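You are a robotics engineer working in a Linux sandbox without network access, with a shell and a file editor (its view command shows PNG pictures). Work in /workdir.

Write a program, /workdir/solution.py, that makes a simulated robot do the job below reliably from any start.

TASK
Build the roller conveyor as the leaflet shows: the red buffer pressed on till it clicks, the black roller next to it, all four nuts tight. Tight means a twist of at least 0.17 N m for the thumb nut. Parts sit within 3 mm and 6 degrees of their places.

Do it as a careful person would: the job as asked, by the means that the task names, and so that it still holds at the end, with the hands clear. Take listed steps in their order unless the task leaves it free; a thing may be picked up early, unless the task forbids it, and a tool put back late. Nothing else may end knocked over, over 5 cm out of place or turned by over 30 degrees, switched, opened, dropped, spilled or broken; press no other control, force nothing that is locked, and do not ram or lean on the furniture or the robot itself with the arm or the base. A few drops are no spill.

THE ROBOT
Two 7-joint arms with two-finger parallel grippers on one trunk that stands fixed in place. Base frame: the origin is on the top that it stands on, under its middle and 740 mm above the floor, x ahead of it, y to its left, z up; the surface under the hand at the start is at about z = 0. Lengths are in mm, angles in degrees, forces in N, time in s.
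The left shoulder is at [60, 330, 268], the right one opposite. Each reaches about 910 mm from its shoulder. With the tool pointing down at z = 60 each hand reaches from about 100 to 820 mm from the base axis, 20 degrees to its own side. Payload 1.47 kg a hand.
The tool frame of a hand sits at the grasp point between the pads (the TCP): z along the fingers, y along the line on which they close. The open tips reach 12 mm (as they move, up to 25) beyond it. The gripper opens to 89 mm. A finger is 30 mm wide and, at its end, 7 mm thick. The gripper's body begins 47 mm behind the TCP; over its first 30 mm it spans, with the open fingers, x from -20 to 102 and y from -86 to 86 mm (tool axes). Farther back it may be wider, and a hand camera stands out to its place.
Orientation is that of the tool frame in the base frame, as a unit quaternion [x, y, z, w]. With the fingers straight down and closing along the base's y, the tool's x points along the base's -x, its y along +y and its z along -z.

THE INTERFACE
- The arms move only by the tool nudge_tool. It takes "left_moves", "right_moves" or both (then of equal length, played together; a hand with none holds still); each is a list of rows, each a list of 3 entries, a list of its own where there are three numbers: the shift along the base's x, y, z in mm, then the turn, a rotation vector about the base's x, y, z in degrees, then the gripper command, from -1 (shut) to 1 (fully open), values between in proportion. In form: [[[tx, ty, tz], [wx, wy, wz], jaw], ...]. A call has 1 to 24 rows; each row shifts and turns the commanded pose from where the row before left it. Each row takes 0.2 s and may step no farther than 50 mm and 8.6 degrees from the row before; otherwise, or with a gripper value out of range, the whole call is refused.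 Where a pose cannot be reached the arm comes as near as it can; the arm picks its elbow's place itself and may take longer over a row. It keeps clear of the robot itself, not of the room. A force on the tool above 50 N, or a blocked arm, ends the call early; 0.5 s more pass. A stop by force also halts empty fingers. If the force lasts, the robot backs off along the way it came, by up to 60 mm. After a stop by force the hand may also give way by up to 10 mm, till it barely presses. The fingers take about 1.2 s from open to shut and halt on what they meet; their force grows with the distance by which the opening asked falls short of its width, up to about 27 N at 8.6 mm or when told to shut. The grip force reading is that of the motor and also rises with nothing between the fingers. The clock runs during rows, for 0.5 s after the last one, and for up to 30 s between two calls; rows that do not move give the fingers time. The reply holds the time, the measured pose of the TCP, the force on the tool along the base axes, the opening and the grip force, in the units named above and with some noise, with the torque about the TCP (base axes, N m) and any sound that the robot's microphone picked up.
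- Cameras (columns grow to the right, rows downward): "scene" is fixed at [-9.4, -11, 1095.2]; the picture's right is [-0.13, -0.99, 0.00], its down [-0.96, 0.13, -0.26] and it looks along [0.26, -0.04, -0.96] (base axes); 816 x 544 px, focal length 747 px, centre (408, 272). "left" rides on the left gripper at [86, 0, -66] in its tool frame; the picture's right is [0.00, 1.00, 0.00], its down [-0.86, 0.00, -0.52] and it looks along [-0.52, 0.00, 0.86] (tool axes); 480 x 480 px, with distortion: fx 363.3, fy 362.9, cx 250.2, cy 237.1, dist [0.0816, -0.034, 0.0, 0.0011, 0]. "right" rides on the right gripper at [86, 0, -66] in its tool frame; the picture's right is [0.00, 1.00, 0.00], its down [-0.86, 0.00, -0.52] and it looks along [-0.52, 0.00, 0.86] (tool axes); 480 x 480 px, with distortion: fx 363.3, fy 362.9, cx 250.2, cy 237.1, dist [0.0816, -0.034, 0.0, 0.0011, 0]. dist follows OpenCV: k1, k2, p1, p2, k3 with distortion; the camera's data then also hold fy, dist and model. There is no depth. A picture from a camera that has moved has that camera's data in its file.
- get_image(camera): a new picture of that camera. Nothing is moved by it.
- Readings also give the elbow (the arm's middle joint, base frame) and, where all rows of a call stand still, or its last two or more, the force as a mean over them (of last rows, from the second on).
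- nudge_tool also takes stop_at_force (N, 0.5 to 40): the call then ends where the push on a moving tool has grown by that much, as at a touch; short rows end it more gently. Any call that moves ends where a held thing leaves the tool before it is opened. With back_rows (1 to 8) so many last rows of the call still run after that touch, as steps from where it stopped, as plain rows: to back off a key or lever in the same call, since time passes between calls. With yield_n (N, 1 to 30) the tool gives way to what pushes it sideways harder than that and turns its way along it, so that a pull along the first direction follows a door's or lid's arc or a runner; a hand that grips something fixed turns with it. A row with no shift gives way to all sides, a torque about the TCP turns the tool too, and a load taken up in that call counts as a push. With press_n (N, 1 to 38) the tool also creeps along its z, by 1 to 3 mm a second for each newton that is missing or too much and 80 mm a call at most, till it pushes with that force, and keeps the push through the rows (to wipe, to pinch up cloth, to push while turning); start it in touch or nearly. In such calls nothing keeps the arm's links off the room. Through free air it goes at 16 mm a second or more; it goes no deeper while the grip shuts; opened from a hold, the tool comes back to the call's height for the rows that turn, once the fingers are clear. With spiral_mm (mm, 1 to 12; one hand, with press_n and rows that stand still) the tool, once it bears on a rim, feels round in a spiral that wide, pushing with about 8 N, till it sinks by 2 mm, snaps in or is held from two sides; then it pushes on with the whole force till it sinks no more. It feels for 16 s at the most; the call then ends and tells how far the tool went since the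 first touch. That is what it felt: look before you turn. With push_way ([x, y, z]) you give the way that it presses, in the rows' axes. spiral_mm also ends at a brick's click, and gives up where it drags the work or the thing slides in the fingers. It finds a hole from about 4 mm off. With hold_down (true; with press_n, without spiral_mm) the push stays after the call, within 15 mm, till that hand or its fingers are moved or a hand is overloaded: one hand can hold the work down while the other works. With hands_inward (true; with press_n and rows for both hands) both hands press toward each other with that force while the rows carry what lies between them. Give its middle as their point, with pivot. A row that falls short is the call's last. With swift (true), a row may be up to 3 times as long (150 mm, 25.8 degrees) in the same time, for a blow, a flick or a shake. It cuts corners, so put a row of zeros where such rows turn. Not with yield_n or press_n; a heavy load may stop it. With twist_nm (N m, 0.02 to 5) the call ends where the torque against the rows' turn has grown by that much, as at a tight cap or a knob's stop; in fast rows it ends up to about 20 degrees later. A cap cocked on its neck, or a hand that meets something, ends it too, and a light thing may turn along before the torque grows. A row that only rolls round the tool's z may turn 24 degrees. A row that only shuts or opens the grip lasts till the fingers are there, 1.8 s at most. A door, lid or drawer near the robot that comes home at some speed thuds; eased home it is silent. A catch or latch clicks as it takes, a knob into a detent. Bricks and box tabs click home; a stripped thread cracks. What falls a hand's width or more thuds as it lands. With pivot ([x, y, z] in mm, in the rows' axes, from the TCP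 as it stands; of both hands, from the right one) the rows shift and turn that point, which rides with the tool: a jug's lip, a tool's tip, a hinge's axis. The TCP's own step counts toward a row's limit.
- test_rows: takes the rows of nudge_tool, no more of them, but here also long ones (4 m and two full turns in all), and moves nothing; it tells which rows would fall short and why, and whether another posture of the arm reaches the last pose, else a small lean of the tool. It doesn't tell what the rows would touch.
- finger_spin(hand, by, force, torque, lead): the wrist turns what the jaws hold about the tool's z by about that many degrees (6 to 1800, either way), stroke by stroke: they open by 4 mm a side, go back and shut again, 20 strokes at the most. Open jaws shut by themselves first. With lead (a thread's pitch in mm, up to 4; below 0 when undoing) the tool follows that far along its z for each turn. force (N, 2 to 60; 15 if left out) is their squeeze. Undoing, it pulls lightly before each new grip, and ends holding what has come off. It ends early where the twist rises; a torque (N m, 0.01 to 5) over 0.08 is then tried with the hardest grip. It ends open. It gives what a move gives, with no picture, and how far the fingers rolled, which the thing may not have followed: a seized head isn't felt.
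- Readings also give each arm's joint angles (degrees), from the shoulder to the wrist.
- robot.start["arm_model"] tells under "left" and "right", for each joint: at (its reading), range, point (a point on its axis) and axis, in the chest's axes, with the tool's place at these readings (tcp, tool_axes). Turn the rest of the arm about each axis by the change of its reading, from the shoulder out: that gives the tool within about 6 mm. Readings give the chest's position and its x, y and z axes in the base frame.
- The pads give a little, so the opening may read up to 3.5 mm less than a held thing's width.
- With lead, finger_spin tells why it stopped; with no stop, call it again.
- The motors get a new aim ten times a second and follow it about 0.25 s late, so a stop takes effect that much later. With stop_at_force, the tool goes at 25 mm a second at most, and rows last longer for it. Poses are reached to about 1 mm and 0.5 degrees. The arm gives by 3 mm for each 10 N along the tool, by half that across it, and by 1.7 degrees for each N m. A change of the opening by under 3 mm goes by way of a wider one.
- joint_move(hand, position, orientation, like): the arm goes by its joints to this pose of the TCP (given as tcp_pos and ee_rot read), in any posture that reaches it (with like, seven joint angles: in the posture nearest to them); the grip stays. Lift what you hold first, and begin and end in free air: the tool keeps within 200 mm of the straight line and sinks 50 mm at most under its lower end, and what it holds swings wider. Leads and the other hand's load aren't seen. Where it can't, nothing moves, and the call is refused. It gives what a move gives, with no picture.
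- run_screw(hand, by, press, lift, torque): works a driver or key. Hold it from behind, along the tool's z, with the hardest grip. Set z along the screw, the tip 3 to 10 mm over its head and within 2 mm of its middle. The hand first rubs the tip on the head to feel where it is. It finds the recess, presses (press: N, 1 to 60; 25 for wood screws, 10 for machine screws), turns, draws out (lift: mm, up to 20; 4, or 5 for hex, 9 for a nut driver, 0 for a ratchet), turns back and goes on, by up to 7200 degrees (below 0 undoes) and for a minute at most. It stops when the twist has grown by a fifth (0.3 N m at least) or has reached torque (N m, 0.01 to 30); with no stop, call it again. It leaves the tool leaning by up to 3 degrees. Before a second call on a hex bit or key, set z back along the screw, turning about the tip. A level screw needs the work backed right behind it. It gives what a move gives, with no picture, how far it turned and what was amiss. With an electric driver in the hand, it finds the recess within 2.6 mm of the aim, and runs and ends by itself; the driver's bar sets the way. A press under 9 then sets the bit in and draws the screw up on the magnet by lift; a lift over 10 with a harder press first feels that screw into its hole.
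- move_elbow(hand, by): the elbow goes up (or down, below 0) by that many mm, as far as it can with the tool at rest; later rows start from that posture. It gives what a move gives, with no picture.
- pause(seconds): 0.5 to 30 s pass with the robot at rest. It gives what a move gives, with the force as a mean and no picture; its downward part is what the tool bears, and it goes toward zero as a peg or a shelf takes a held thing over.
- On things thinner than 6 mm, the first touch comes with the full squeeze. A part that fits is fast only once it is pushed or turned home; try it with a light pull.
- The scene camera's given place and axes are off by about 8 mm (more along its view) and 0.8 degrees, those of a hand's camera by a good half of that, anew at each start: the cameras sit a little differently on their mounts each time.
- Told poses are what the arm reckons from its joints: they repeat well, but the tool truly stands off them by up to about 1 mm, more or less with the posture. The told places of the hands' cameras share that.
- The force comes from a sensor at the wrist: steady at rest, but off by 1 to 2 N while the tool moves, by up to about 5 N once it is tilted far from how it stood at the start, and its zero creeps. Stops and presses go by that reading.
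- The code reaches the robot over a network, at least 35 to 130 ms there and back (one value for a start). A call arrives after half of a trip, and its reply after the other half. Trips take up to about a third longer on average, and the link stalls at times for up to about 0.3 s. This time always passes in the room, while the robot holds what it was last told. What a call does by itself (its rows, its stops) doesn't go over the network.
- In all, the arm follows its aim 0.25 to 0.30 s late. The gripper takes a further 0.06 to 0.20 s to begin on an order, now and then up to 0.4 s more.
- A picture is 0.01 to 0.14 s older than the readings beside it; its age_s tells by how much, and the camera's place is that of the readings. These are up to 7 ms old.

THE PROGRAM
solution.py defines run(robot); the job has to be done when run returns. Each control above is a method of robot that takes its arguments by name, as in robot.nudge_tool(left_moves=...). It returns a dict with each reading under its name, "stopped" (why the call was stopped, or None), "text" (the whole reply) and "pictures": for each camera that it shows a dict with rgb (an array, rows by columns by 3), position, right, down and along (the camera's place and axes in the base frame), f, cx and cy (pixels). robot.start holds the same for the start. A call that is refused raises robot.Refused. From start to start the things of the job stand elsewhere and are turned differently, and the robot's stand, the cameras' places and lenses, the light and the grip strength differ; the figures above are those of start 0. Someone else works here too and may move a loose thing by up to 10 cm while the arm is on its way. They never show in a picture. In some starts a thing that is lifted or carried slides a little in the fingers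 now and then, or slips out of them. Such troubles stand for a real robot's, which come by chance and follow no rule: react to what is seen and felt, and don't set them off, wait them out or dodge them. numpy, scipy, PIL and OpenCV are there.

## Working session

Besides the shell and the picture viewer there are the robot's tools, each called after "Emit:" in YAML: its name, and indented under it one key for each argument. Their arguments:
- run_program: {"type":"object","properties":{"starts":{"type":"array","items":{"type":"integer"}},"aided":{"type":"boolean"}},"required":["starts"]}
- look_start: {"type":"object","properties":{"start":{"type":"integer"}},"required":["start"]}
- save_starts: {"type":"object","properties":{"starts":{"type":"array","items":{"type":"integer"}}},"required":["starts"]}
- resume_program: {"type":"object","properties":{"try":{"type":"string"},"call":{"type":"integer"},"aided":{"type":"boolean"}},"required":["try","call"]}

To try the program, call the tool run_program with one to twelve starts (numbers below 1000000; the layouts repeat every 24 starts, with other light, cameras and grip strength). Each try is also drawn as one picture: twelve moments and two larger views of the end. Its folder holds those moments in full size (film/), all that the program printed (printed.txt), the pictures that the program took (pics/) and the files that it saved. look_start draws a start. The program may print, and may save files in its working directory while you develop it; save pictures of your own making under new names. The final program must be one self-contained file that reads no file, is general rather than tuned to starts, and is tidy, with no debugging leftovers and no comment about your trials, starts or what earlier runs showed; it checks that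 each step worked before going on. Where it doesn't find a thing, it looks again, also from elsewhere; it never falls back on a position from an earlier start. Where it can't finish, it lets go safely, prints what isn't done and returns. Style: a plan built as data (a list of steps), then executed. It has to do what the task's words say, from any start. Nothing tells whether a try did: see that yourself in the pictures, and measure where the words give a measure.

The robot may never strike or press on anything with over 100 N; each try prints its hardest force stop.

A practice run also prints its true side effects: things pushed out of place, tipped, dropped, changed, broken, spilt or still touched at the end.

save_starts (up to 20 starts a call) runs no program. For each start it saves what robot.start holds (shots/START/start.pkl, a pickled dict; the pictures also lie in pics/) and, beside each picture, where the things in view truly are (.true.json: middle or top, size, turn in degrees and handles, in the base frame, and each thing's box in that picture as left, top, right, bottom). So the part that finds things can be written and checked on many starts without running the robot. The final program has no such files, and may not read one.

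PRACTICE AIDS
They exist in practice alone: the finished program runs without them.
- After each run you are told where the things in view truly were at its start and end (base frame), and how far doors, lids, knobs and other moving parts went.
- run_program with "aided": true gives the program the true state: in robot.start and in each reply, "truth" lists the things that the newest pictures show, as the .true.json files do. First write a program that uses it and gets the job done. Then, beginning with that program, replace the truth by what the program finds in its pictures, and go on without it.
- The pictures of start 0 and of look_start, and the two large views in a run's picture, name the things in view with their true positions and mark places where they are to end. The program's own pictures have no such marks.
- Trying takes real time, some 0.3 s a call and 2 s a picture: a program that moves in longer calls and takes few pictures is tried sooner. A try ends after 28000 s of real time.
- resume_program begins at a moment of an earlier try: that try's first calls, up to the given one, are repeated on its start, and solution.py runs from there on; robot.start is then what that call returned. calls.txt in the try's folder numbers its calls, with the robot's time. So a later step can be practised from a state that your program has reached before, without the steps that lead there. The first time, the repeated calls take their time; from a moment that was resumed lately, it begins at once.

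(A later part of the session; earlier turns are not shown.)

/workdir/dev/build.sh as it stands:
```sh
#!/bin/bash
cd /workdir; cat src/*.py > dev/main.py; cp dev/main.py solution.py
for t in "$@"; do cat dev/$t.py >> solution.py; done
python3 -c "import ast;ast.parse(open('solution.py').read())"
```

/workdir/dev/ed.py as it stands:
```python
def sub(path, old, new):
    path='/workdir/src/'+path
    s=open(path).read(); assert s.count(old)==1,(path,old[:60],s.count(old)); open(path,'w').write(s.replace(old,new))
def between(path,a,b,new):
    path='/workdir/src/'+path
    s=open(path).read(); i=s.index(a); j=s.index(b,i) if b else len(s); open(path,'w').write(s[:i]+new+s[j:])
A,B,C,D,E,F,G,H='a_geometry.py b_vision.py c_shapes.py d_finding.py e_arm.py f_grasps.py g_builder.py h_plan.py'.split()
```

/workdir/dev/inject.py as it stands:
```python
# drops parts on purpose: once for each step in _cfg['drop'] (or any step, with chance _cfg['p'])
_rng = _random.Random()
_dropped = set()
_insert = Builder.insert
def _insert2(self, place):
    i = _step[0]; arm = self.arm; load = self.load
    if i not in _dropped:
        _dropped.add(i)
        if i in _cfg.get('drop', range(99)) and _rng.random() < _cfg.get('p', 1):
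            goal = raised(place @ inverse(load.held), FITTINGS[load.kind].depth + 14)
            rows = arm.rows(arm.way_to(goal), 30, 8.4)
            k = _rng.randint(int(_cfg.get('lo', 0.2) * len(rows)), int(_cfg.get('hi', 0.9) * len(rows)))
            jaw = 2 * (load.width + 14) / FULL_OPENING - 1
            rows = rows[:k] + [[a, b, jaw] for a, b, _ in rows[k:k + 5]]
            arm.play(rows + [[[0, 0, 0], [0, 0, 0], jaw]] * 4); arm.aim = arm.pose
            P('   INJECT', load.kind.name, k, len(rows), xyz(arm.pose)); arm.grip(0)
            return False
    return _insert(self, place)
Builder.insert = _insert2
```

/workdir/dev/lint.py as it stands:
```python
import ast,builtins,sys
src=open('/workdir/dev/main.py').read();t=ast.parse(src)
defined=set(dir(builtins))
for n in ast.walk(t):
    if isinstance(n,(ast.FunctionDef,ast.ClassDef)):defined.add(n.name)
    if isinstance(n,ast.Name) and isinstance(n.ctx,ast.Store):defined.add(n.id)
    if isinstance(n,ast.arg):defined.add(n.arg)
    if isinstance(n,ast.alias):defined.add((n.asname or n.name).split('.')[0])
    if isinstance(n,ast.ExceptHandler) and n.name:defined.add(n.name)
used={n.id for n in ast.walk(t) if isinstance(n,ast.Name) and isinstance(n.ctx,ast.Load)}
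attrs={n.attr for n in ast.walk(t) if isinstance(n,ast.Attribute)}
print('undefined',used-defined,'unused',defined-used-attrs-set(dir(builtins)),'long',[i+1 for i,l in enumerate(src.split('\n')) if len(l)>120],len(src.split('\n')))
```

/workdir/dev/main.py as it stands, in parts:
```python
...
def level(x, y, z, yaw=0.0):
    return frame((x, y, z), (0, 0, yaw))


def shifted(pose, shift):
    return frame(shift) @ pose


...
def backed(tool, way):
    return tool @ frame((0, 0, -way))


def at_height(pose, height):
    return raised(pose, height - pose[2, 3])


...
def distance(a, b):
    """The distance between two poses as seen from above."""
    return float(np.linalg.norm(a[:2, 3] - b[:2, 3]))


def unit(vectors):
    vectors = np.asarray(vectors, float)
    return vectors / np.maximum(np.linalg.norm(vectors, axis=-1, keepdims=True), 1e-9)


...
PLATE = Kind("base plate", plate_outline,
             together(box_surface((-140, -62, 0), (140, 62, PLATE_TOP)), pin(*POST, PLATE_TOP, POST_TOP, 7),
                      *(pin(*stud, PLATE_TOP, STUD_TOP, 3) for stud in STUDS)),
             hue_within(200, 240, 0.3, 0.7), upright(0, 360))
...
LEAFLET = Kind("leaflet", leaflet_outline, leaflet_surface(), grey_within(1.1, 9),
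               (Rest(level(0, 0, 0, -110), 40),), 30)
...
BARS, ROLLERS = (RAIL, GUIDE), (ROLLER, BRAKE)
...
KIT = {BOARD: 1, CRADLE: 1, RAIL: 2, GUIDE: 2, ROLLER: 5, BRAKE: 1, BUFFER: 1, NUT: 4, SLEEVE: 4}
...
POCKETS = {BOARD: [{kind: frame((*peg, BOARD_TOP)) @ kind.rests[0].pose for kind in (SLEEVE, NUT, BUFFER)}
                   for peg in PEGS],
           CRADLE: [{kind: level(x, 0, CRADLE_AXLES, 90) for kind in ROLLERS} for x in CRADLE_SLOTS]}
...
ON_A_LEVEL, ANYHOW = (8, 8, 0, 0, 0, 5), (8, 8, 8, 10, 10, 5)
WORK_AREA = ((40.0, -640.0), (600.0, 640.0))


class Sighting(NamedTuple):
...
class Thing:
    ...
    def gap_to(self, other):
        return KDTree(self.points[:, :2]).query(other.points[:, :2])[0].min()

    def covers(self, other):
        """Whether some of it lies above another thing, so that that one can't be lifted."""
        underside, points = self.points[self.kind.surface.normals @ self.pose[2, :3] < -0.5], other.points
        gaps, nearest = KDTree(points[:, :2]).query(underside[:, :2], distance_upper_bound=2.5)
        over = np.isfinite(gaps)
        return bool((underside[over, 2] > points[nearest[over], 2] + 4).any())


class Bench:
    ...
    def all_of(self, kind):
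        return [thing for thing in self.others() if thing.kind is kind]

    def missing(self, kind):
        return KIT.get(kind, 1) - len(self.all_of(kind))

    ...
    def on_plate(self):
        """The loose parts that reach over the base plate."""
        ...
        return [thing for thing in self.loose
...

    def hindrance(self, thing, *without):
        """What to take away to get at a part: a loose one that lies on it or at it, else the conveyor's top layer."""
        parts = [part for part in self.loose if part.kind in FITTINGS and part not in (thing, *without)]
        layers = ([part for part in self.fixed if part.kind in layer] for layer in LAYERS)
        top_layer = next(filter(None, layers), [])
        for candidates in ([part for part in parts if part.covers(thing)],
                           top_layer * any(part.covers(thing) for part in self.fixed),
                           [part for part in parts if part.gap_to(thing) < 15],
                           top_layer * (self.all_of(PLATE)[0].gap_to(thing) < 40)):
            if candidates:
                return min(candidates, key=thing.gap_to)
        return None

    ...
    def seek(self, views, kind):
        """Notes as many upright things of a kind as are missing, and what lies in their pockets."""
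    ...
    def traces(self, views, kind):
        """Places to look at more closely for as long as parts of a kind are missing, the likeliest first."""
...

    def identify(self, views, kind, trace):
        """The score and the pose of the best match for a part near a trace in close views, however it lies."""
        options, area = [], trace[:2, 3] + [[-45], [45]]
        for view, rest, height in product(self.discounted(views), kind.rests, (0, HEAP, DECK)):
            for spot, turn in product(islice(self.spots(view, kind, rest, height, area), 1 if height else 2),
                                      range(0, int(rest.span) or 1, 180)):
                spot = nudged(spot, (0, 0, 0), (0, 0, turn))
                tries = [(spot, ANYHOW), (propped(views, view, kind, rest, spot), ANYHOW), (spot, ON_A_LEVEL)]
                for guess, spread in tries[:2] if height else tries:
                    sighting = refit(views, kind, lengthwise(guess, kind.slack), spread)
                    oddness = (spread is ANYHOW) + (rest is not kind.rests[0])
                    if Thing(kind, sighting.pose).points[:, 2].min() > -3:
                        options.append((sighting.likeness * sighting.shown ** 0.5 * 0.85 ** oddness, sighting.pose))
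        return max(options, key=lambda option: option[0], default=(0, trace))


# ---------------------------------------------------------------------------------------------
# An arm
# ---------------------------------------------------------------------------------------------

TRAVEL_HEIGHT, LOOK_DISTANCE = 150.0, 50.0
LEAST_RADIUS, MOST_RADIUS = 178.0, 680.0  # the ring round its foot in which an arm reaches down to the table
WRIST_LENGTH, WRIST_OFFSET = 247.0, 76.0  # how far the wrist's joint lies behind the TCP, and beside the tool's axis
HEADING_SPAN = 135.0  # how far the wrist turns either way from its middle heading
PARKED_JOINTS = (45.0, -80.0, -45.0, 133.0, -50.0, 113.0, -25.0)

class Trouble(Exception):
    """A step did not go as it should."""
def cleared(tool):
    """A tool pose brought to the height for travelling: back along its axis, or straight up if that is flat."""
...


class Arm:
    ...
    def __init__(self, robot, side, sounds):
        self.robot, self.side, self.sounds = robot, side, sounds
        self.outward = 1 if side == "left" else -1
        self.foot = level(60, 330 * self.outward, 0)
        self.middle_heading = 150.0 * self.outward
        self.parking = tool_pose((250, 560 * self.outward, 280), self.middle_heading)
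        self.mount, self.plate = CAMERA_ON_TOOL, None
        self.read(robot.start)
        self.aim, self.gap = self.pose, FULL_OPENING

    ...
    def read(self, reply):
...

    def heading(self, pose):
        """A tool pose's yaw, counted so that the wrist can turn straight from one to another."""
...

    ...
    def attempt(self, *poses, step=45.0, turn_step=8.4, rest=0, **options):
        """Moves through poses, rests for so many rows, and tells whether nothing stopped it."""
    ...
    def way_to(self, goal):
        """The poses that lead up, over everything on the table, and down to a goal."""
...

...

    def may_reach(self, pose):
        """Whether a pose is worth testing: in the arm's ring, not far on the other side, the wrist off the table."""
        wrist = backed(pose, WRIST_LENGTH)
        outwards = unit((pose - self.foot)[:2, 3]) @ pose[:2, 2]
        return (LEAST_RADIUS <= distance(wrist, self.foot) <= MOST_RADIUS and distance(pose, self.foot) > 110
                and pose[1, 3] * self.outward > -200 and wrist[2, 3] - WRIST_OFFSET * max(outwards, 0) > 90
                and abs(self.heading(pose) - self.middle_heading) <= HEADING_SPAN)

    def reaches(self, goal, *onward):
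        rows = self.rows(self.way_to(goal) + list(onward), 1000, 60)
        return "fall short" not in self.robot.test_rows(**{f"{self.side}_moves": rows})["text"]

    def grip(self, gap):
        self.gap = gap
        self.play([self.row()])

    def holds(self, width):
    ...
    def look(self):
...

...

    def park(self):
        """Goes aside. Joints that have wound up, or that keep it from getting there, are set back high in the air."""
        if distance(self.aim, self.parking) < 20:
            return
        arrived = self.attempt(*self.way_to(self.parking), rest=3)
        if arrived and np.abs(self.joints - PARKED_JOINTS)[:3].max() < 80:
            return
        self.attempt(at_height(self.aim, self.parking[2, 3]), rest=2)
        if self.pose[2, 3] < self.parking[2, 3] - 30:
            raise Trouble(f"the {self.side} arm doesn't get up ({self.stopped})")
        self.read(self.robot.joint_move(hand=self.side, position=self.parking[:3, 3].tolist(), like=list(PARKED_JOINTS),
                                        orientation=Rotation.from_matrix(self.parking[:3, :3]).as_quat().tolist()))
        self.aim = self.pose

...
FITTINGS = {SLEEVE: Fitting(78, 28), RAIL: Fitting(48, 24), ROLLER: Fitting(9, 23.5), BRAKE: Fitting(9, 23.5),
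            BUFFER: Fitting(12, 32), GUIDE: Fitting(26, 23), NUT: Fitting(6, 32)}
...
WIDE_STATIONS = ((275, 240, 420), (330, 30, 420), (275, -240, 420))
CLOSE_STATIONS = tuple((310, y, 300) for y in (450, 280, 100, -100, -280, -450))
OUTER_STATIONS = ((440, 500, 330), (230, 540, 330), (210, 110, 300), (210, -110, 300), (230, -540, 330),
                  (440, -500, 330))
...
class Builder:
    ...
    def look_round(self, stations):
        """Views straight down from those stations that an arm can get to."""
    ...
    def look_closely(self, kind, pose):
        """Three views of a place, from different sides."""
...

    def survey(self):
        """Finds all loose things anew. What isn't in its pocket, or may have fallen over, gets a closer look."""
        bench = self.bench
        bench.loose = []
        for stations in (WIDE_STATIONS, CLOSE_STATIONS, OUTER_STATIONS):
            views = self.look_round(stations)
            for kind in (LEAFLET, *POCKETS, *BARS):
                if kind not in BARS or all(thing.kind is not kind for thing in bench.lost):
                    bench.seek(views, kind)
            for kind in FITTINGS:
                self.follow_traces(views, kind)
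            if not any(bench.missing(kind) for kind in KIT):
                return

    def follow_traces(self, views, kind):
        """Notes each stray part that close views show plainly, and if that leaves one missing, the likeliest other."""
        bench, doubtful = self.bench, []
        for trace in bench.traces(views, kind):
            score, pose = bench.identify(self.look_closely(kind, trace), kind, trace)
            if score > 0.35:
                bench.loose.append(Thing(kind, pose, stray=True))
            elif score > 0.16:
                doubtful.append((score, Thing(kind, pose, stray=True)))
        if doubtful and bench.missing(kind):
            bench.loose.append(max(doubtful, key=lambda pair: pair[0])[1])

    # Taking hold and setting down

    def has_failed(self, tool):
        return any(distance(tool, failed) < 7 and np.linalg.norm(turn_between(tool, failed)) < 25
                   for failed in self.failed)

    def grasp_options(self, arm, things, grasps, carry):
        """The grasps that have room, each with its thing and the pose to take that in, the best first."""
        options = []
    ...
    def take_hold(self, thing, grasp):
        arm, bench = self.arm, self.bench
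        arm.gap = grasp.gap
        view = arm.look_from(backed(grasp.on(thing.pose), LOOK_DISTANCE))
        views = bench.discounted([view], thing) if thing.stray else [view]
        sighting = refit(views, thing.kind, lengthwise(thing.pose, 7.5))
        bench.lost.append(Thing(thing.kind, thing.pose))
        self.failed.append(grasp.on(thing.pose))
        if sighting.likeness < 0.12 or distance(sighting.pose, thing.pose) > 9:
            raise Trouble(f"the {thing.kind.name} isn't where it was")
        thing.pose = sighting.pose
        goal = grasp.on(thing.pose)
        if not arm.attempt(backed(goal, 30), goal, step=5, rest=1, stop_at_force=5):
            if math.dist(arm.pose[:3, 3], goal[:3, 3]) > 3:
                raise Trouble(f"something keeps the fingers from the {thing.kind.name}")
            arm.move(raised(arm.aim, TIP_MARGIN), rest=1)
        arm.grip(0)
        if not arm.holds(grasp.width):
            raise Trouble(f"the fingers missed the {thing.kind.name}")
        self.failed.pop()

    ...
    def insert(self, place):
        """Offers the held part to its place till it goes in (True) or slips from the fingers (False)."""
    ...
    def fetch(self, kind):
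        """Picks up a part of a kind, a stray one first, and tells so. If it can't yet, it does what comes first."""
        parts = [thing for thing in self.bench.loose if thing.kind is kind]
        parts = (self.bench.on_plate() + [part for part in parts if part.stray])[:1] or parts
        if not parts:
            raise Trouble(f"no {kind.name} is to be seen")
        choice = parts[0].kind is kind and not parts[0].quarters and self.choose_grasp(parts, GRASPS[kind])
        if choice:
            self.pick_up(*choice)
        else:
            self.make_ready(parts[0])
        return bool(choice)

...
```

View /workdir/view/a.png

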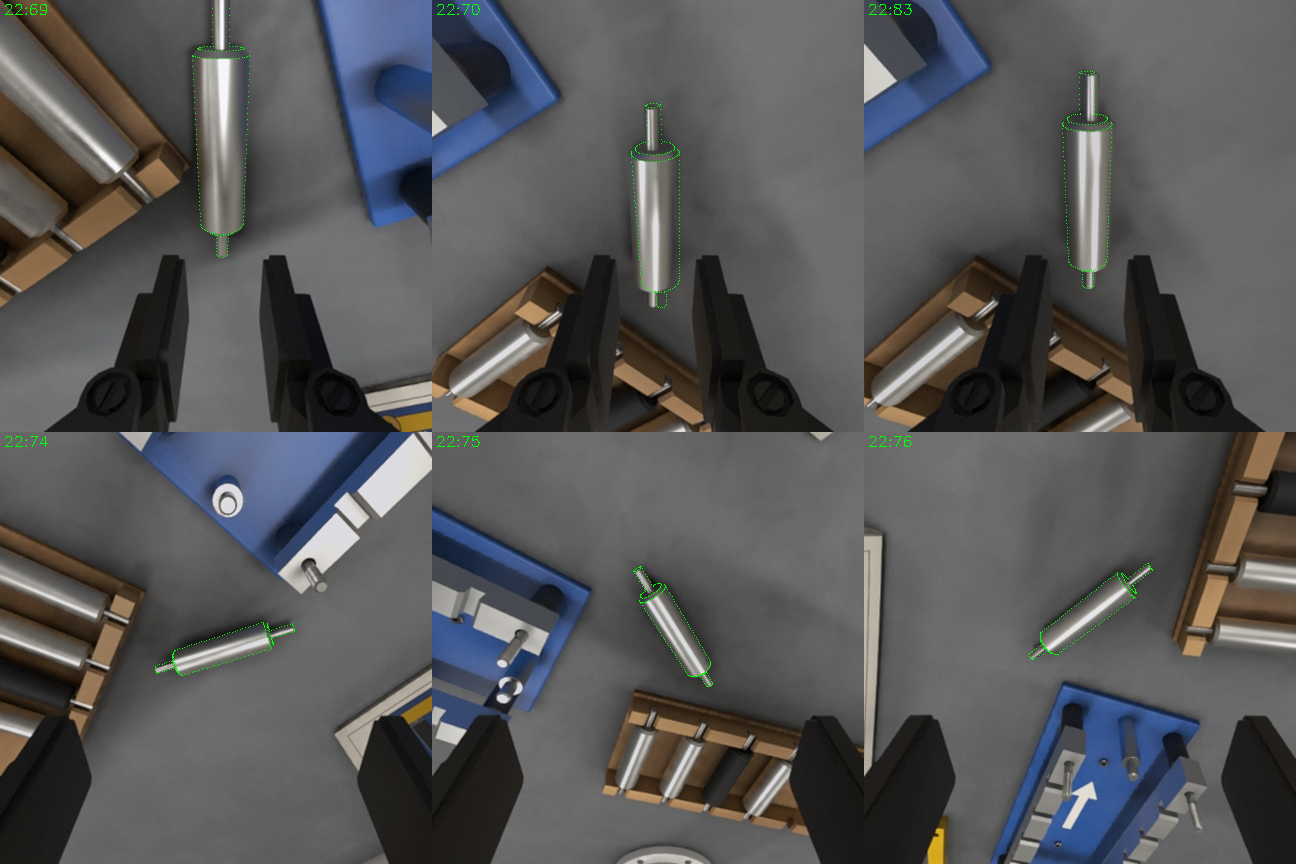

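```bash
cd /workdir; cat > /tmp/e.py <<'EOF'
import sys; sys.path.insert(0,'/workdir/dev')
from ed import *
sub(D,'''                           top_layer * any(part.covers(thing) for part in self.fixed),''','''                           top_layer if any(part.covers(thing) for part in self.fixed) else [],''')
sub(D,'''                           top_layer * (self.all_of(PLATE)[0].gap_to(thing) < 40)):''','''                           top_layer if self.all_of(PLATE)[0].gap_to(thing) < 40 else []):''')
between(G,'    def survey(self):','    # Taking hold and setting down','''    def survey(self):
        """Finds all loose things anew. What isn't in its pocket, or may have fallen over, gets a closer look."""
        bench, doubtful = self.bench, []
        bench.loose = []
        for stations in (WIDE_STATIONS, CLOSE_STATIONS, OUTER_STATIONS):
            views = self.look_round(stations)
            for kind in (LEAFLET, *POCKETS, *BARS):
                if kind not in BARS or all(thing.kind is not kind for thing in bench.lost):
                    bench.seek(views, kind)
            for kind in FITTINGS:
                doubtful += self.follow_traces(views, kind)
            if not any(bench.missing(kind) for kind in KIT):
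                return
        bench.accept_likeliest(doubtful)

    def follow_traces(self, views, kind):
        """Notes each stray part that close views show plainly. Gives the doubtful ones, with their scores."""
        bench, doubtful = self.bench, []
        for trace in bench.traces(views, kind):
            close_views = self.look_closely(kind, trace)
            while bench.missing(kind):
                score, pose = bench.identify(close_views, kind, trace)
                if score < PLAIN_SCORE:
                    doubtful += [(score, Thing(kind, pose, stray=True))] * (score > DOUBTFUL_SCORE)
                    break
                bench.loose.append(Thing(kind, pose, stray=True))
        return doubtful

''')
sub(G,'''                    doubtful += [(score, Thing(kind, pose, stray=True))] * (score > DOUBTFUL_SCORE)
''','''                    doubtful.append((score, Thing(kind, pose, stray=True)))
''')
sub(D,'''WORK_AREA = ((40.0, -640.0), (600.0, 640.0))
''','''WORK_AREA = ((40.0, -640.0), (600.0, 640.0))
PLAIN_SCORE, DOUBTFUL_SCORE = 0.25, 0.12  # how well close views have to match a stray part
''')
sub(D,'''        return max(options, key=lambda option: option[0], default=(0, trace))
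''','''        return max(options, key=lambda option: option[0], default=(0, trace))

    def accept_likeliest(self, doubtful):
        """Takes doubtful matches for the parts that are still missing, least those where the fingers found none."""
        def weight(score, thing):
            return score * 0.7 ** sum(distance(thing.pose, other.pose) < 15 for other in self.lost)

        for score, thing in sorted(doubtful, key=lambda match: -weight(*match)):
            known = any(distance(thing.pose, other.pose) < 15 for other in self.all_of(thing.kind))
            if score > DOUBTFUL_SCORE and self.missing(thing.kind) and not known:
                self.loose.append(thing)
''')
sub(G,'''        parts = (self.bench.on_plate() + [part for part in parts if part.stray])[:1] or parts
''','''        parts = ([part for part in parts if part.stray] + self.bench.on_plate())[-1:] or parts
''')
sub(G,'''        if sighting.likeness < 0.12 or distance''','''        if sighting.likeness < (0.06 if thing.stray else 0.12) or distance''')
sub(E,'''        self.foot = level(60, 330 * self.outward, 0)
''','''        self.foot, self.other_foot = (level(60, y * self.outward, 0) for y in (330, -330))
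''')
between(E,'    def may_reach(self, pose):','    def grip(self, gap):','''    def may_reach(self, pose):
        """Whether a pose is worth testing: in the arm's ring, not far on the other side, the wrist clear of things."""
        wrist = backed(pose, WRIST_LENGTH)
        outwards = unit((pose - self.foot)[:2, 3]) @ pose[:2, 2]
        return (LEAST_RADIUS <= distance(wrist, self.foot) <= MOST_RADIUS and distance(pose, self.foot) > 110
                and pose[1, 3] * self.outward > -200 and wrist[2, 3] - WRIST_OFFSET * max(outwards, 0) > 90
                and distance(wrist, self.other_foot) > 220 and np.linalg.norm(wrist[:2, 3]) > 130
                and abs(self.heading(pose) - self.middle_heading) <= HEADING_SPAN)

    def reaches(self, goal, *onward):
        """Whether the arm can travel to a goal, go on through more poses and get up again."""
        poses = self.way_to(goal) + list(onward)
        rows = self.rows(poses + [cleared(poses[-1])], 1000, 60)
        return "fall short" not in self.robot.test_rows(**{f"{self.side}_moves": rows})["text"]

''')
between(E,'    def park(self):','        self.read(self.robot.joint_move','''    def rise(self, height):
        """Goes up to a height, and if the robot itself is in the way, out to its own side as well."""
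        for aside in (0, 60, 120):
            if self.pose[2, 3] < height - 20:
                self.attempt(shifted(at_height(cleared(self.aim), height), (aside, aside * self.outward, 0)), rest=1)
        if self.pose[2, 3] < height - 20:
            raise Trouble(f"the {self.side} arm doesn't get up ({self.stopped})")

    def park(self):
        """Goes aside. Joints that have wound up, or that keep it from getting there, are set back high in the air."""
        if distance(self.aim, self.parking) < 20:
            return
        self.rise(TRAVEL_HEIGHT)
        arrived = self.attempt(*self.way_to(self.parking), rest=3)
        if arrived and np.abs(self.joints - PARKED_JOINTS)[:3].max() < 80:
            return
        self.rise(self.parking[2, 3])
''')
EOF
python3 /tmp/e.py; dev/build.sh rec; python3 dev/lint.py; cat dev/dv.py | head -50; cat dev/t7.py | head -30
```

```text
undefined set() unused {'_', 'run', '__init__'} long [] 1839
from main import *
from ld import log,grid
def views(L,mount=None):
    return [View(l['pic'],l['read'][l['hand']+'_tcp_pos'],l['read'][l['hand']+'_opening'],CAMERA_ON_TOOL if mount is None else mount[l['hand']]) for l in L]
def u8(rgb,g=100): return np.clip(rgb*g,0,255).astype(np.uint8)
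def top(v,T,hx,hy,res=0.1,gain=110):
    B,A=np.meshgrid(np.arange(hy,-hy,-res),np.arange(-hx,hx,res),indexing='ij')
    im=u8(sample(v.rgb,v.project(apply(T,np.stack([A,B,A*0],-1)))),gain)
    for s in range(-int(hx),int(hx)+1):
        if res>0.15 and s%2: continue
        k=min(int((s+hx)/res),im.shape[1]-1);im[-(14 if s%10==0 else 5):,k]=(0,255,0) if s else (255,0,0)
    for s in range(-int(hy),int(hy)+1):
        if res>0.15 and s%2: continue
        k=min(int((s+hy)/res),im.shape[0]-1);im[k,:(14 if s%10==0 else 5)]=(0,255,0) if s else (255,0,0)
    return im
def overlay(v,items,sc=1,crop=None,gain=100):
    im=cv2.resize(u8(v.rgb,gain),None,fx=sc,fy=sc,interpolation=cv2.INTER_CUBIC)
    for T,outline in items:
        e=outline(apply(inverse(T),v.eye));P=apply(T,e.points);P=P[v.shows(P)]
        for p in (v.project(P)+.5)*sc-.5:
            cv2.circle(im,tuple(np.round(p).astype(int)),1 if sc>=2 else 0,(0,255,0),-1)
    if crop: im=im[int(crop[1]*sc):int(crop[3]*sc),int(crop[0]*sc):int(crop[2]*sc)]
    return im
def xyyaw(T): return np.r_[T[:3,3],yaw_of(T)].round(2)
import pickle
def stream(path):
    o=[]
    with open(path,'rb') as f:
        while True:
            try:o.append(pickle.load(f))
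            except EOFError:return o
def rv(run):
    V=[]
    for d in stream(f'/workdir/runs/{run}/views.pkl'):
        v=View(d['pic'],d['tcp'],d['opening'],d['mount']);v.d=d;V.append(v)
    return V
SURV=[1,2,4,6,7,8,10,11,13,17,18,23]
def sv(s):
    run=f'015_start{s}';V=rv(run);c=pickle.load(open(f'/workdir/runs/{run}/cal.pkl','rb'))
    for v in V:v.remount(c['arms'][v.d['side']=='right']['mount'])
    return V
def truths(run):
    T={}
    for n,k,r in stream(f'/workdir/runs/{run}/calls.pkl'):
        t=r.get('truth')
        if t:
            for x in (t['things'] if isinstance(t,dict) and 'things' in t else t): T[(x['name'],tuple(x['centre']))]=x
    return T
from rs import *
def setup(run,n):
    V=rv(run);d=pickle.load(open(f'/workdir/runs/{run}/recover{n}.pkl','rb'));e=pickle.load(open(f'/workdir/runs/{run}/surveyed{n}.pkl','rb'))
    b=Bench();b.fixed+=[Thing(K[k],p,s) for k,p,s in d['fixed'] if k!=FEET.name];b.loose=[Thing(K[k],p,s) for k,p,s in e['loose'] if not s]
    for t in b.others():
        if t.kind is CRADLE: t.pose=refit([v for v in V if d['n']<v.d['call']<=e['n'] and v.eye[2]>380][:3],CRADLE,[t.pose]).pose
    return b,[v for v in V if d['n']<v.d['call']<=e['n']],V
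if __name__=='__main__':
    b,W,V=setup('019_start2',7);W=b.discounted(W[:3]);T=level(334,144,17.7,-7)
    for v in W: print(v.eye.round(),[f(s) for s in islice(b.spots(v,ROLLER,ROLLER.rests[0],0),8)],refit([v],ROLLER,lengthwise(T,2.5))[1:])
    ims=[]
    for v in W[:2] if W[0].eye[1]>0 else W[1:]:
        c=v.project(T[:3,3]).round().astype(int);cr=(c[0]-60,c[1]-60,c[0]+60,c[1]+60)
        ims.append(overlay(v,[(T,ROLLER.outline)],3,cr));ims.append(cv2.resize((ROLLER.coloured(v.hsv)*(60+195*v.novel))[cr[1]:cr[3],cr[0]:cr[2]],None,fx=3,fy=3,interpolation=0))
    b,W,V=setup('019_start6',1);W=b.discounted([v for v in W if v.tool[2,2]<-.99][:2]);T=level(257,190,17.3,39)@frame(turn=(0,90,0))
    for sp in (ON_A_LEVEL,ANYHOW): s=refit(W,SLEEVE,[T],sp);print(f(s.pose),s[1:])
    for v in W:
        print([[f(s) for s in b.spots(v,SLEEVE,SLEEVE.rests[1],h,T[:2,3]+[[-45],[45]])][:3] for h in (0,20)])
        c=v.project(T[:3,3]).round().astype(int);cr=(c[0]-60,c[1]-60,c[0]+60,c[1]+60)
        ims.append(overlay(v,[(s.pose,SLEEVE.outline)],3,cr));ims.append(cv2.resize((SLEEVE.coloured(v.hsv)*(60+195*v.novel))[cr[1]:cr[3],cr[0]:cr[2]],None,fx=3,fy=3,interpolation=0))
    grid(ims,4,'a')
```

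```bash
cd /workdir; sed -i "s/_rng.random() < _cfg.get('p', 1)/_rng.random() < _cfg.get('pp', {}).get(load.kind.name, _cfg.get('p', 1))/" dev/inject.py; echo "dict(hook='inject',p=0.25,pp={'side rail':.6,'guide bar':.8,'red buffer':.9},lo=0.15,hi=0.85,attempts=9,only=[*range(24),28,29,30,31])" > dev/config.txt
```

```text
(no output)
```

Emit:
run_program:
  starts: [16,0,21,23,7,10]

```text
start 16: the program ran to its end; ended at 2988 s after 1241 calls; force stops 0; side effects: none; picture: runs/024_start16/film.png
truly, at the start (base frame, mm): leg sleeve middle [293.0, 281.0, 24.0], turned -88.0 degrees; leg sleeve middle [341.0, 387.0, 24.0], turned -88.0 degrees; leg sleeve middle [343.0, 335.0, 24.0], turned -88.0 degrees; leg sleeve middle [345.0, 283.0, 24.0], turned -88.0 degrees; side rail middle [418.0, -146.0, 11.0], turned -90.0 degrees; guide bar middle [422.0, 228.0, 7.0], turned -85.0 degrees; side rail middle [454.0, -160.0, 11.0], turned -90.0 degrees; guide bar middle [471.0, 194.0, 7.0], turned -92.0 degrees; steel roller middle [232.0, -202.0, 18.0], turned -73.0 degrees; steel roller middle [244.0, -242.0, 18.0], turned -73.0 degrees; steel roller middle [268.0, -322.0, 18.0], turned -73.0 degrees; steel roller middle [281.0, -362.0, 18.0], turned -73.0 degrees; steel roller middle [293.0, -402.0, 18.0], turned -73.0 degrees; brake roller middle [256.0, -282.0, 18.0], turned -73.0 degrees; thumb nut middle [237.0, 383.0, 17.0], turned -88.0 degrees; thumb nut middle [239.0, 331.0, 17.0], turned -88.0 degrees
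truly, at the end (base frame, mm): leg sleeve middle [348.0, 164.0, 23.0], turned -97.0 degrees; leg sleeve middle [255.0, -73.0, 23.0], turned -81.0 degrees; leg sleeve middle [256.0, 163.0, 23.0], turned -119.0 degrees; side rail middle [255.0, 46.0, 49.0], turned -90.0 degrees; guide bar middle [348.0, 46.0, 67.0], turned -90.0 degrees; side rail middle [348.0, 46.0, 49.0], turned -90.0 degrees; guide bar middle [256.0, 44.0, 67.0], turned -90.0 degrees; steel roller middle [302.0, -8.0, 54.0], turned -90.0 degrees; steel roller middle [302.0, 28.0, 54.0], turned 89.0 degrees; steel roller middle [300.0, 64.0, 54.0], turned -90.0 degrees; steel roller middle [300.0, 100.0, 54.0], turned -90.0 degrees; steel roller middle [301.0, 136.0, 54.0], turned -90.0 degrees; brake roller middle [302.0, -44.0, 54.0], turned -90.0 degrees; thumb nut middle [256.0, 163.0, 88.0], turned -87.0 degrees; thumb nut middle [348.0, -73.0, 88.0], turned -74.0 degrees; thumb nut middle [348.0, 163.0, 88.0], turned 134.0 degrees
leg sleeve 3 of 4 in its place: the leg sleeve has fallen
side rail 2 of 2 in its place: the side rail has fallen
side rail 2 of 2 in its place: the side rail has slipped from the fingers
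steel roller 4 of 5 in its place: the steel roller has fallen
steel roller 4 of 5 in its place: the steel roller has slipped from the fingers
red buffer 1 of 1 in its place: the red buffer has fallen
guide bar 1 of 2 in its place: the guide bar has fallen
thumb nut 1 of 4 in its place: the thumb nut has fallen
thumb nut 1 of 4 in its place: the thumb nut has slipped from the fingers
thumb nut 1 of 4 in its place: the thumb nut has slipped from the fingers
thumb nut 2 of 4 in its place: the thumb nut has fallen
thumb nut 4 of 4 in its place: the thumb nut has fallen
thumb nut 4 of 4 in its place: no thumb nut is to be seen
thumb nut 4 of 4 in its place: no thumb nut is to be seen
thumb nut 4 of 4 in its place: no thumb nut is to be seen
thumb nut 4 of 4 in its place: no thumb nut is to be seen
thumb nut 4 of 4 in its place: the fingers can't get at the thumb nut
thumb nut 4 of 4 in its place: no thumb nut is to be seen
thumb nut 4 of 4 in its place: no thumb nut is to be seen
thumb nut 4 of 4 in its place: no thumb nut is to be seen
Not done: thumb nut 4 of 4 in its place

start 0: the program ran to its end; ended at 1348 s after 614 calls; force stops 0; side effects: none; picture: runs/024_start0/film.png
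truly, at the start (base frame, mm): leg sleeve middle [262.0, 231.0, 24.0], turned -86.0 degrees; leg sleeve middle [306.0, 339.0, 24.0], turned -86.0 degrees; leg sleeve middle [310.0, 287.0, 24.0], turned -86.0 degrees; leg sleeve middle [314.0, 235.0, 24.0], turned -86.0 degrees; side rail middle [412.0, -156.0, 11.0], turned -90.0 degrees; guide bar middle [423.0, 161.0, 7.0], turned -90.0 degrees; side rail middle [470.0, -76.0, 11.0], turned -87.0 degrees; guide bar middle [476.0, 222.0, 7.0], turned -87.0 degrees; steel roller middle [228.0, -185.0, 18.0], turned -62.0 degrees; steel roller middle [248.0, -222.0, 18.0], turned -62.0 degrees; steel roller middle [287.0, -296.0, 18.0], turned -62.0 degrees; steel roller middle [307.0, -333.0, 18.0], turned -62.0 degrees; steel roller middle [326.0, -370.0, 18.0], turned -62.0 degrees; brake roller middle [268.0, -259.0, 18.0], turned -62.0 degrees; thumb nut middle [202.0, 331.0, 17.0], turned -86.0 degrees; thumb nut middle [206.0, 279.0, 17.0], turned -86.0 degrees
truly, at the end (base frame, mm): leg sleeve middle [348.0, 164.0, 23.0], turned -91.0 degrees; leg sleeve middle [255.0, -73.0, 23.0], turned -67.0 degrees; leg sleeve middle [255.0, 163.0, 23.0], turned -101.0 degrees; leg sleeve middle [349.0, -73.0, 23.0], turned -94.0 degrees; side rail middle [256.0, 46.0, 49.0], turned -90.0 degrees; guide bar middle [348.0, 44.0, 67.0], turned -90.0 degrees; side rail middle [349.0, 45.0, 49.0], turned -90.0 degrees; guide bar middle [256.0, 46.0, 67.0], turned -90.0 degrees; steel roller middle [301.0, -9.0, 54.0], turned -90.0 degrees; steel roller middle [302.0, 27.0, 54.0], turned -90.0 degrees; steel roller middle [302.0, 63.0, 54.0], turned -90.0 degrees; steel roller middle [302.0, 99.0, 54.0], turned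 -90.0 degrees; steel roller middle [303.0, 136.0, 54.0], turned -90.0 degrees; brake roller middle [302.0, -45.0, 54.0], turned 90.0 degrees; thumb nut middle [256.0, -73.0, 88.0], turned -90.0 degrees; thumb nut middle [256.0, 163.0, 88.0], turned -90.0 degrees
leg sleeve 3 of 4 in its place: the leg sleeve has fallen
side rail 1 of 2 in its place: the side rail has fallen
side rail 2 of 2 in its place: the side rail has fallen
black roller 1 of 1 in its place: the black roller has fallen
red buffer 1 of 1 in its place: the red buffer has fallen
The conveyor is built.

start 21: the program ran to its end; ended at 1368 s after 615 calls; force stops 0; side effects: none; picture: runs/024_start21/film.png
truly, at the start (base frame, mm): leg sleeve middle [333.0, 261.0, 24.0], turned -85.0 degrees; leg sleeve middle [375.0, 369.0, 24.0], turned -85.0 degrees; leg sleeve middle [380.0, 318.0, 24.0], turned -85.0 degrees; leg sleeve middle [385.0, 266.0, 24.0], turned -85.0 degrees; side rail middle [406.0, -94.0, 11.0], turned -92.0 degrees; guide bar middle [447.0, 165.0, 7.0], turned -89.0 degrees; side rail middle [463.0, -110.0, 11.0], turned -88.0 degrees; guide bar middle [482.0, 200.0, 7.0], turned -90.0 degrees; steel roller middle [297.0, -191.0, 18.0], turned -91.0 degrees; steel roller middle [296.0, -233.0, 18.0], turned -91.0 degrees; steel roller middle [295.0, -317.0, 18.0], turned -91.0 degrees; steel roller middle [294.0, -359.0, 18.0], turned -91.0 degrees; steel roller middle [293.0, -401.0, 18.0], turned -91.0 degrees; brake roller middle [295.0, -275.0, 18.0], turned -91.0 degrees; thumb nut middle [272.0, 360.0, 17.0], turned -85.0 degrees; thumb nut middle [277.0, 308.0, 17.0], turned -85.0 degrees
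truly, at the end (base frame, mm): leg sleeve middle [349.0, 164.0, 23.0], turned -92.0 degrees; leg sleeve middle [256.0, -73.0, 23.0], turned -76.0 degrees; leg sleeve middle [256.0, 163.0, 23.0], turned -91.0 degrees; leg sleeve middle [349.0, -73.0, 23.0], turned -96.0 degrees; side rail middle [348.0, 45.0, 49.0], turned -90.0 degrees; guide bar middle [348.0, 44.0, 67.0], turned -90.0 degrees; side rail middle [256.0, 45.0, 49.0], turned -90.0 degrees; guide bar middle [256.0, 45.0, 67.0], turned -90.0 degrees; steel roller middle [302.0, -9.0, 54.0], turned -90.0 degrees; steel roller middle [302.0, 27.0, 54.0], turned -90.0 degrees; steel roller middle [302.0, 63.0, 54.0], turned -90.0 degrees; steel roller middle [302.0, 100.0, 54.0], turned -90.0 degrees; steel roller middle [302.0, 136.0, 54.0], turned -90.0 degrees; brake roller middle [301.0, -45.0, 54.0], turned 90.0 degrees; thumb nut middle [256.0, 163.0, 88.0], turned -78.0 degrees; thumb nut middle [348.0, -73.0, 88.0], turned -88.0 degrees
side rail 2 of 2 in its place: the side rail has fallen
black roller 1 of 1 in its place: the black roller has fallen
red buffer 1 of 1 in its place: the red buffer has fallen
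guide bar 1 of 2 in its place: the guide bar has fallen
guide bar 2 of 2 in its place: the guide bar has fallen
The conveyor is built.

start 23: the program ran to its end; ended at 1803 s after 774 calls; force stops 0; side effects: none; picture: runs/024_start23/film.png
truly, at the start (base frame, mm): leg sleeve middle [257.0, 259.0, 24.0], turned -82.0 degrees; leg sleeve middle [294.0, 369.0, 24.0], turned -82.0 degrees; leg sleeve middle [301.0, 318.0, 24.0], turned -82.0 degrees; leg sleeve middle [309.0, 266.0, 24.0], turned -82.0 degrees; side rail middle [419.0, -133.0, 11.0], turned -89.0 degrees; guide bar middle [426.0, 177.0, 7.0], turned -88.0 degrees; side rail middle [469.0, -106.0, 11.0], turned -90.0 degrees; guide bar middle [469.0, 263.0, 7.0], turned -91.0 degrees; steel roller middle [221.0, -159.0, 18.0], turned -65.0 degrees; steel roller middle [238.0, -198.0, 18.0], turned -65.0 degrees; steel roller middle [273.0, -274.0, 18.0], turned -65.0 degrees; steel roller middle [290.0, -312.0, 18.0], turned -65.0 degrees; steel roller middle [308.0, -350.0, 18.0], turned -65.0 degrees; brake roller middle [256.0, -236.0, 18.0], turned -65.0 degrees; thumb nut middle [191.0, 354.0, 17.0], turned -82.0 degrees; thumb nut middle [198.0, 303.0, 17.0], turned -82.0 degrees
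truly, at the end (base frame, mm): leg sleeve middle [349.0, 164.0, 23.0], turned -81.0 degrees; leg sleeve middle [256.0, -73.0, 23.0], turned -62.0 degrees; leg sleeve middle [256.0, 164.0, 23.0], turned -76.0 degrees; leg sleeve middle [348.0, -73.0, 23.0], turned -96.0 degrees; side rail middle [257.0, 46.0, 49.0], turned -90.0 degrees; guide bar middle [349.0, 45.0, 67.0], turned -90.0 degrees; side rail middle [347.0, 46.0, 49.0], turned -90.0 degrees; guide bar middle [257.0, 44.0, 67.0], turned -90.0 degrees; steel roller middle [302.0, -8.0, 54.0], turned -90.0 degrees; steel roller middle [301.0, 28.0, 54.0], turned -90.0 degrees; steel roller middle [302.0, 64.0, 54.0], turned -90.0 degrees; steel roller middle [302.0, 100.0, 54.0], turned -90.0 degrees; steel roller middle [302.0, 136.0, 54.0], turned -90.0 degrees; brake roller middle [302.0, -45.0, 54.0], turned -90.0 degrees; thumb nut middle [256.0, -73.0, 88.0], turned 106.0 degrees; thumb nut middle [256.0, 163.0, 88.0], turned -76.0 degrees
side rail 1 of 2 in its place: the side rail has fallen
side rail 2 of 2 in its place: the side rail has fallen
steel roller 4 of 5 in its place: the steel roller has fallen
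steel roller 5 of 5 in its place: the steel roller has fallen
black roller 1 of 1 in its place: the black roller has fallen
red buffer 1 of 1 in its place: the red buffer has fallen
thumb nut 4 of 4 in its place: the thumb nut has fallen
The conveyor is built.

start 7: the program ran to its end; ended at 2179 s after 912 calls; force stops 0; side effects: none; picture: runs/024_start7/film.png
truly, at the start (base frame, mm): leg sleeve middle [244.0, 265.0, 24.0], turned -63.0 degrees; leg sleeve middle [244.0, 381.0, 24.0], turned -63.0 degrees; leg sleeve middle [267.0, 334.0, 24.0], turned -63.0 degrees; leg sleeve middle [290.0, 288.0, 24.0], turned -63.0 degrees; side rail middle [407.0, -165.0, 11.0], turned -88.0 degrees; guide bar middle [422.0, 251.0, 7.0], turned -102.0 degrees; side rail middle [456.0, -125.0, 11.0], turned -88.0 degrees; guide bar middle [482.0, 200.0, 7.0], turned -90.0 degrees; steel roller middle [276.0, -171.0, 18.0], turned -102.0 degrees; steel roller middle [267.0, -212.0, 18.0], turned -102.0 degrees; steel roller middle [249.0, -294.0, 18.0], turned -102.0 degrees; steel roller middle [240.0, -336.0, 18.0], turned -102.0 degrees; steel roller middle [231.0, -377.0, 18.0], turned -102.0 degrees; brake roller middle [258.0, -253.0, 18.0], turned -102.0 degrees; thumb nut middle [151.0, 334.0, 17.0], turned -63.0 degrees; thumb nut middle [174.0, 288.0, 17.0], turned -63.0 degrees
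truly, at the end (base frame, mm): leg sleeve middle [348.0, 163.0, 23.0], turned -60.0 degrees; leg sleeve middle [256.0, -73.0, 23.0], turned -52.0 degrees; leg sleeve middle [255.0, 164.0, 23.0], turned -60.0 degrees; leg sleeve middle [349.0, -73.0, 23.0], turned -74.0 degrees; side rail middle [348.0, 45.0, 49.0], turned -90.0 degrees; guide bar middle [348.0, 45.0, 67.0], turned -90.0 degrees; side rail middle [255.0, 46.0, 49.0], turned -90.0 degrees; guide bar middle [256.0, 45.0, 67.0], turned -90.0 degrees; steel roller middle [302.0, 28.0, 54.0], turned -90.0 degrees; steel roller middle [301.0, 64.0, 54.0], turned -90.0 degrees; steel roller middle [301.0, 100.0, 54.0], turned -90.0 degrees; steel roller middle [303.0, 136.0, 54.0], turned 90.0 degrees; steel roller middle [301.0, -8.0, 54.0], turned -90.0 degrees; brake roller middle [302.0, -44.0, 54.0], turned -90.0 degrees; thumb nut middle [256.0, -73.0, 88.0], turned -46.0 degrees; thumb nut middle [348.0, -73.0, 88.0], turned -60.0 degrees
leg sleeve 4 of 4 in its place: the leg sleeve has fallen
side rail 2 of 2 in its place: the side rail has fallen
steel roller 1 of 5 in its place: the right arm was stopped (out of reach)
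steel roller 1 of 5 in its place: the steel roller has fallen
steel roller 1 of 5 in its place: the right arm was stopped (out of reach)
steel roller 5 of 5 in its place: the steel roller has fallen
steel roller 5 of 5 in its place: the steel roller sits askew in the fingers
black roller 1 of 1 in its place: the black roller has fallen
red buffer 1 of 1 in its place: the red buffer has fallen
guide bar 1 of 2 in its place: the guide bar has fallen
guide bar 2 of 2 in its place: the guide bar has fallen
thumb nut 4 of 4 in its place: the thumb nut has fallen
The conveyor is built.

start 10: the program ran to its end; ended at 1585 s after 757 calls; force stops 0; side effects: none; picture: runs/024_start10/film.png
truly, at the start (base frame, mm): leg sleeve middle [251.0, 276.0, 24.0], turned -122.0 degrees; leg sleeve middle [350.0, 336.0, 24.0], turned -122.0 degrees; leg sleeve middle [323.0, 292.0, 24.0], turned -122.0 degrees; leg sleeve middle [295.0, 248.0, 24.0], turned -122.0 degrees; side rail middle [369.0, -171.0, 11.0], turned -104.0 degrees; guide bar middle [435.0, 235.0, 7.0], turned -88.0 degrees; side rail middle [461.0, -94.0, 11.0], turned -88.0 degrees; guide bar middle [482.0, 200.0, 7.0], turned -90.0 degrees; steel roller middle [241.0, -167.0, 18.0], turned -95.0 degrees; steel roller middle [237.0, -209.0, 18.0], turned -95.0 degrees; steel roller middle [230.0, -293.0, 18.0], turned -95.0 degrees; steel roller middle [226.0, -334.0, 18.0], turned -95.0 degrees; steel roller middle [222.0, -376.0, 18.0], turned -95.0 degrees; brake roller middle [233.0, -251.0, 18.0], turned -95.0 degrees; thumb nut middle [262.0, 391.0, 17.0], turned -122.0 degrees; thumb nut middle [235.0, 347.0, 17.0], turned -122.0 degrees
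truly, at the end (base frame, mm): leg sleeve middle [348.0, -73.0, 23.0], turned -120.0 degrees; leg sleeve middle [256.0, -73.0, 23.0], turned -135.0 degrees; leg sleeve middle [256.0, 163.0, 23.0], turned -98.0 degrees; leg sleeve middle [348.0, 162.0, 23.0], turned -120.0 degrees; side rail middle [256.0, 45.0, 49.0], turned -90.0 degrees; guide bar middle [348.0, 45.0, 67.0], turned -90.0 degrees; side rail middle [348.0, 45.0, 49.0], turned -90.0 degrees; guide bar middle [255.0, 45.0, 67.0], turned -90.0 degrees; steel roller middle [302.0, 100.0, 54.0], turned -90.0 degrees; steel roller middle [303.0, 135.0, 54.0], turned -90.0 degrees; steel roller middle [302.0, -9.0, 54.0], turned -90.0 degrees; steel roller middle [302.0, 26.0, 54.0], turned -90.0 degrees; steel roller middle [302.0, 64.0, 54.0], turned -90.0 degrees; brake roller middle [302.0, -45.0, 54.0], turned -90.0 degrees; thumb nut middle [348.0, -73.0, 88.0], turned -120.0 degrees; thumb nut middle [256.0, -73.0, 88.0], turned 129.0 degrees
side rail 1 of 2 in its place: the side rail has fallen
red buffer 1 of 1 in its place: the red buffer has fallen
red buffer 1 of 1 in its place: the red buffer doesn't go into its place
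guide bar 2 of 2 in its place: the guide bar has fallen
thumb nut 4 of 4 in its place: the thumb nut has fallen
thumb nut 4 of 4 in its place: the thumb nut has slipped from the fingers
The conveyor is built.
```

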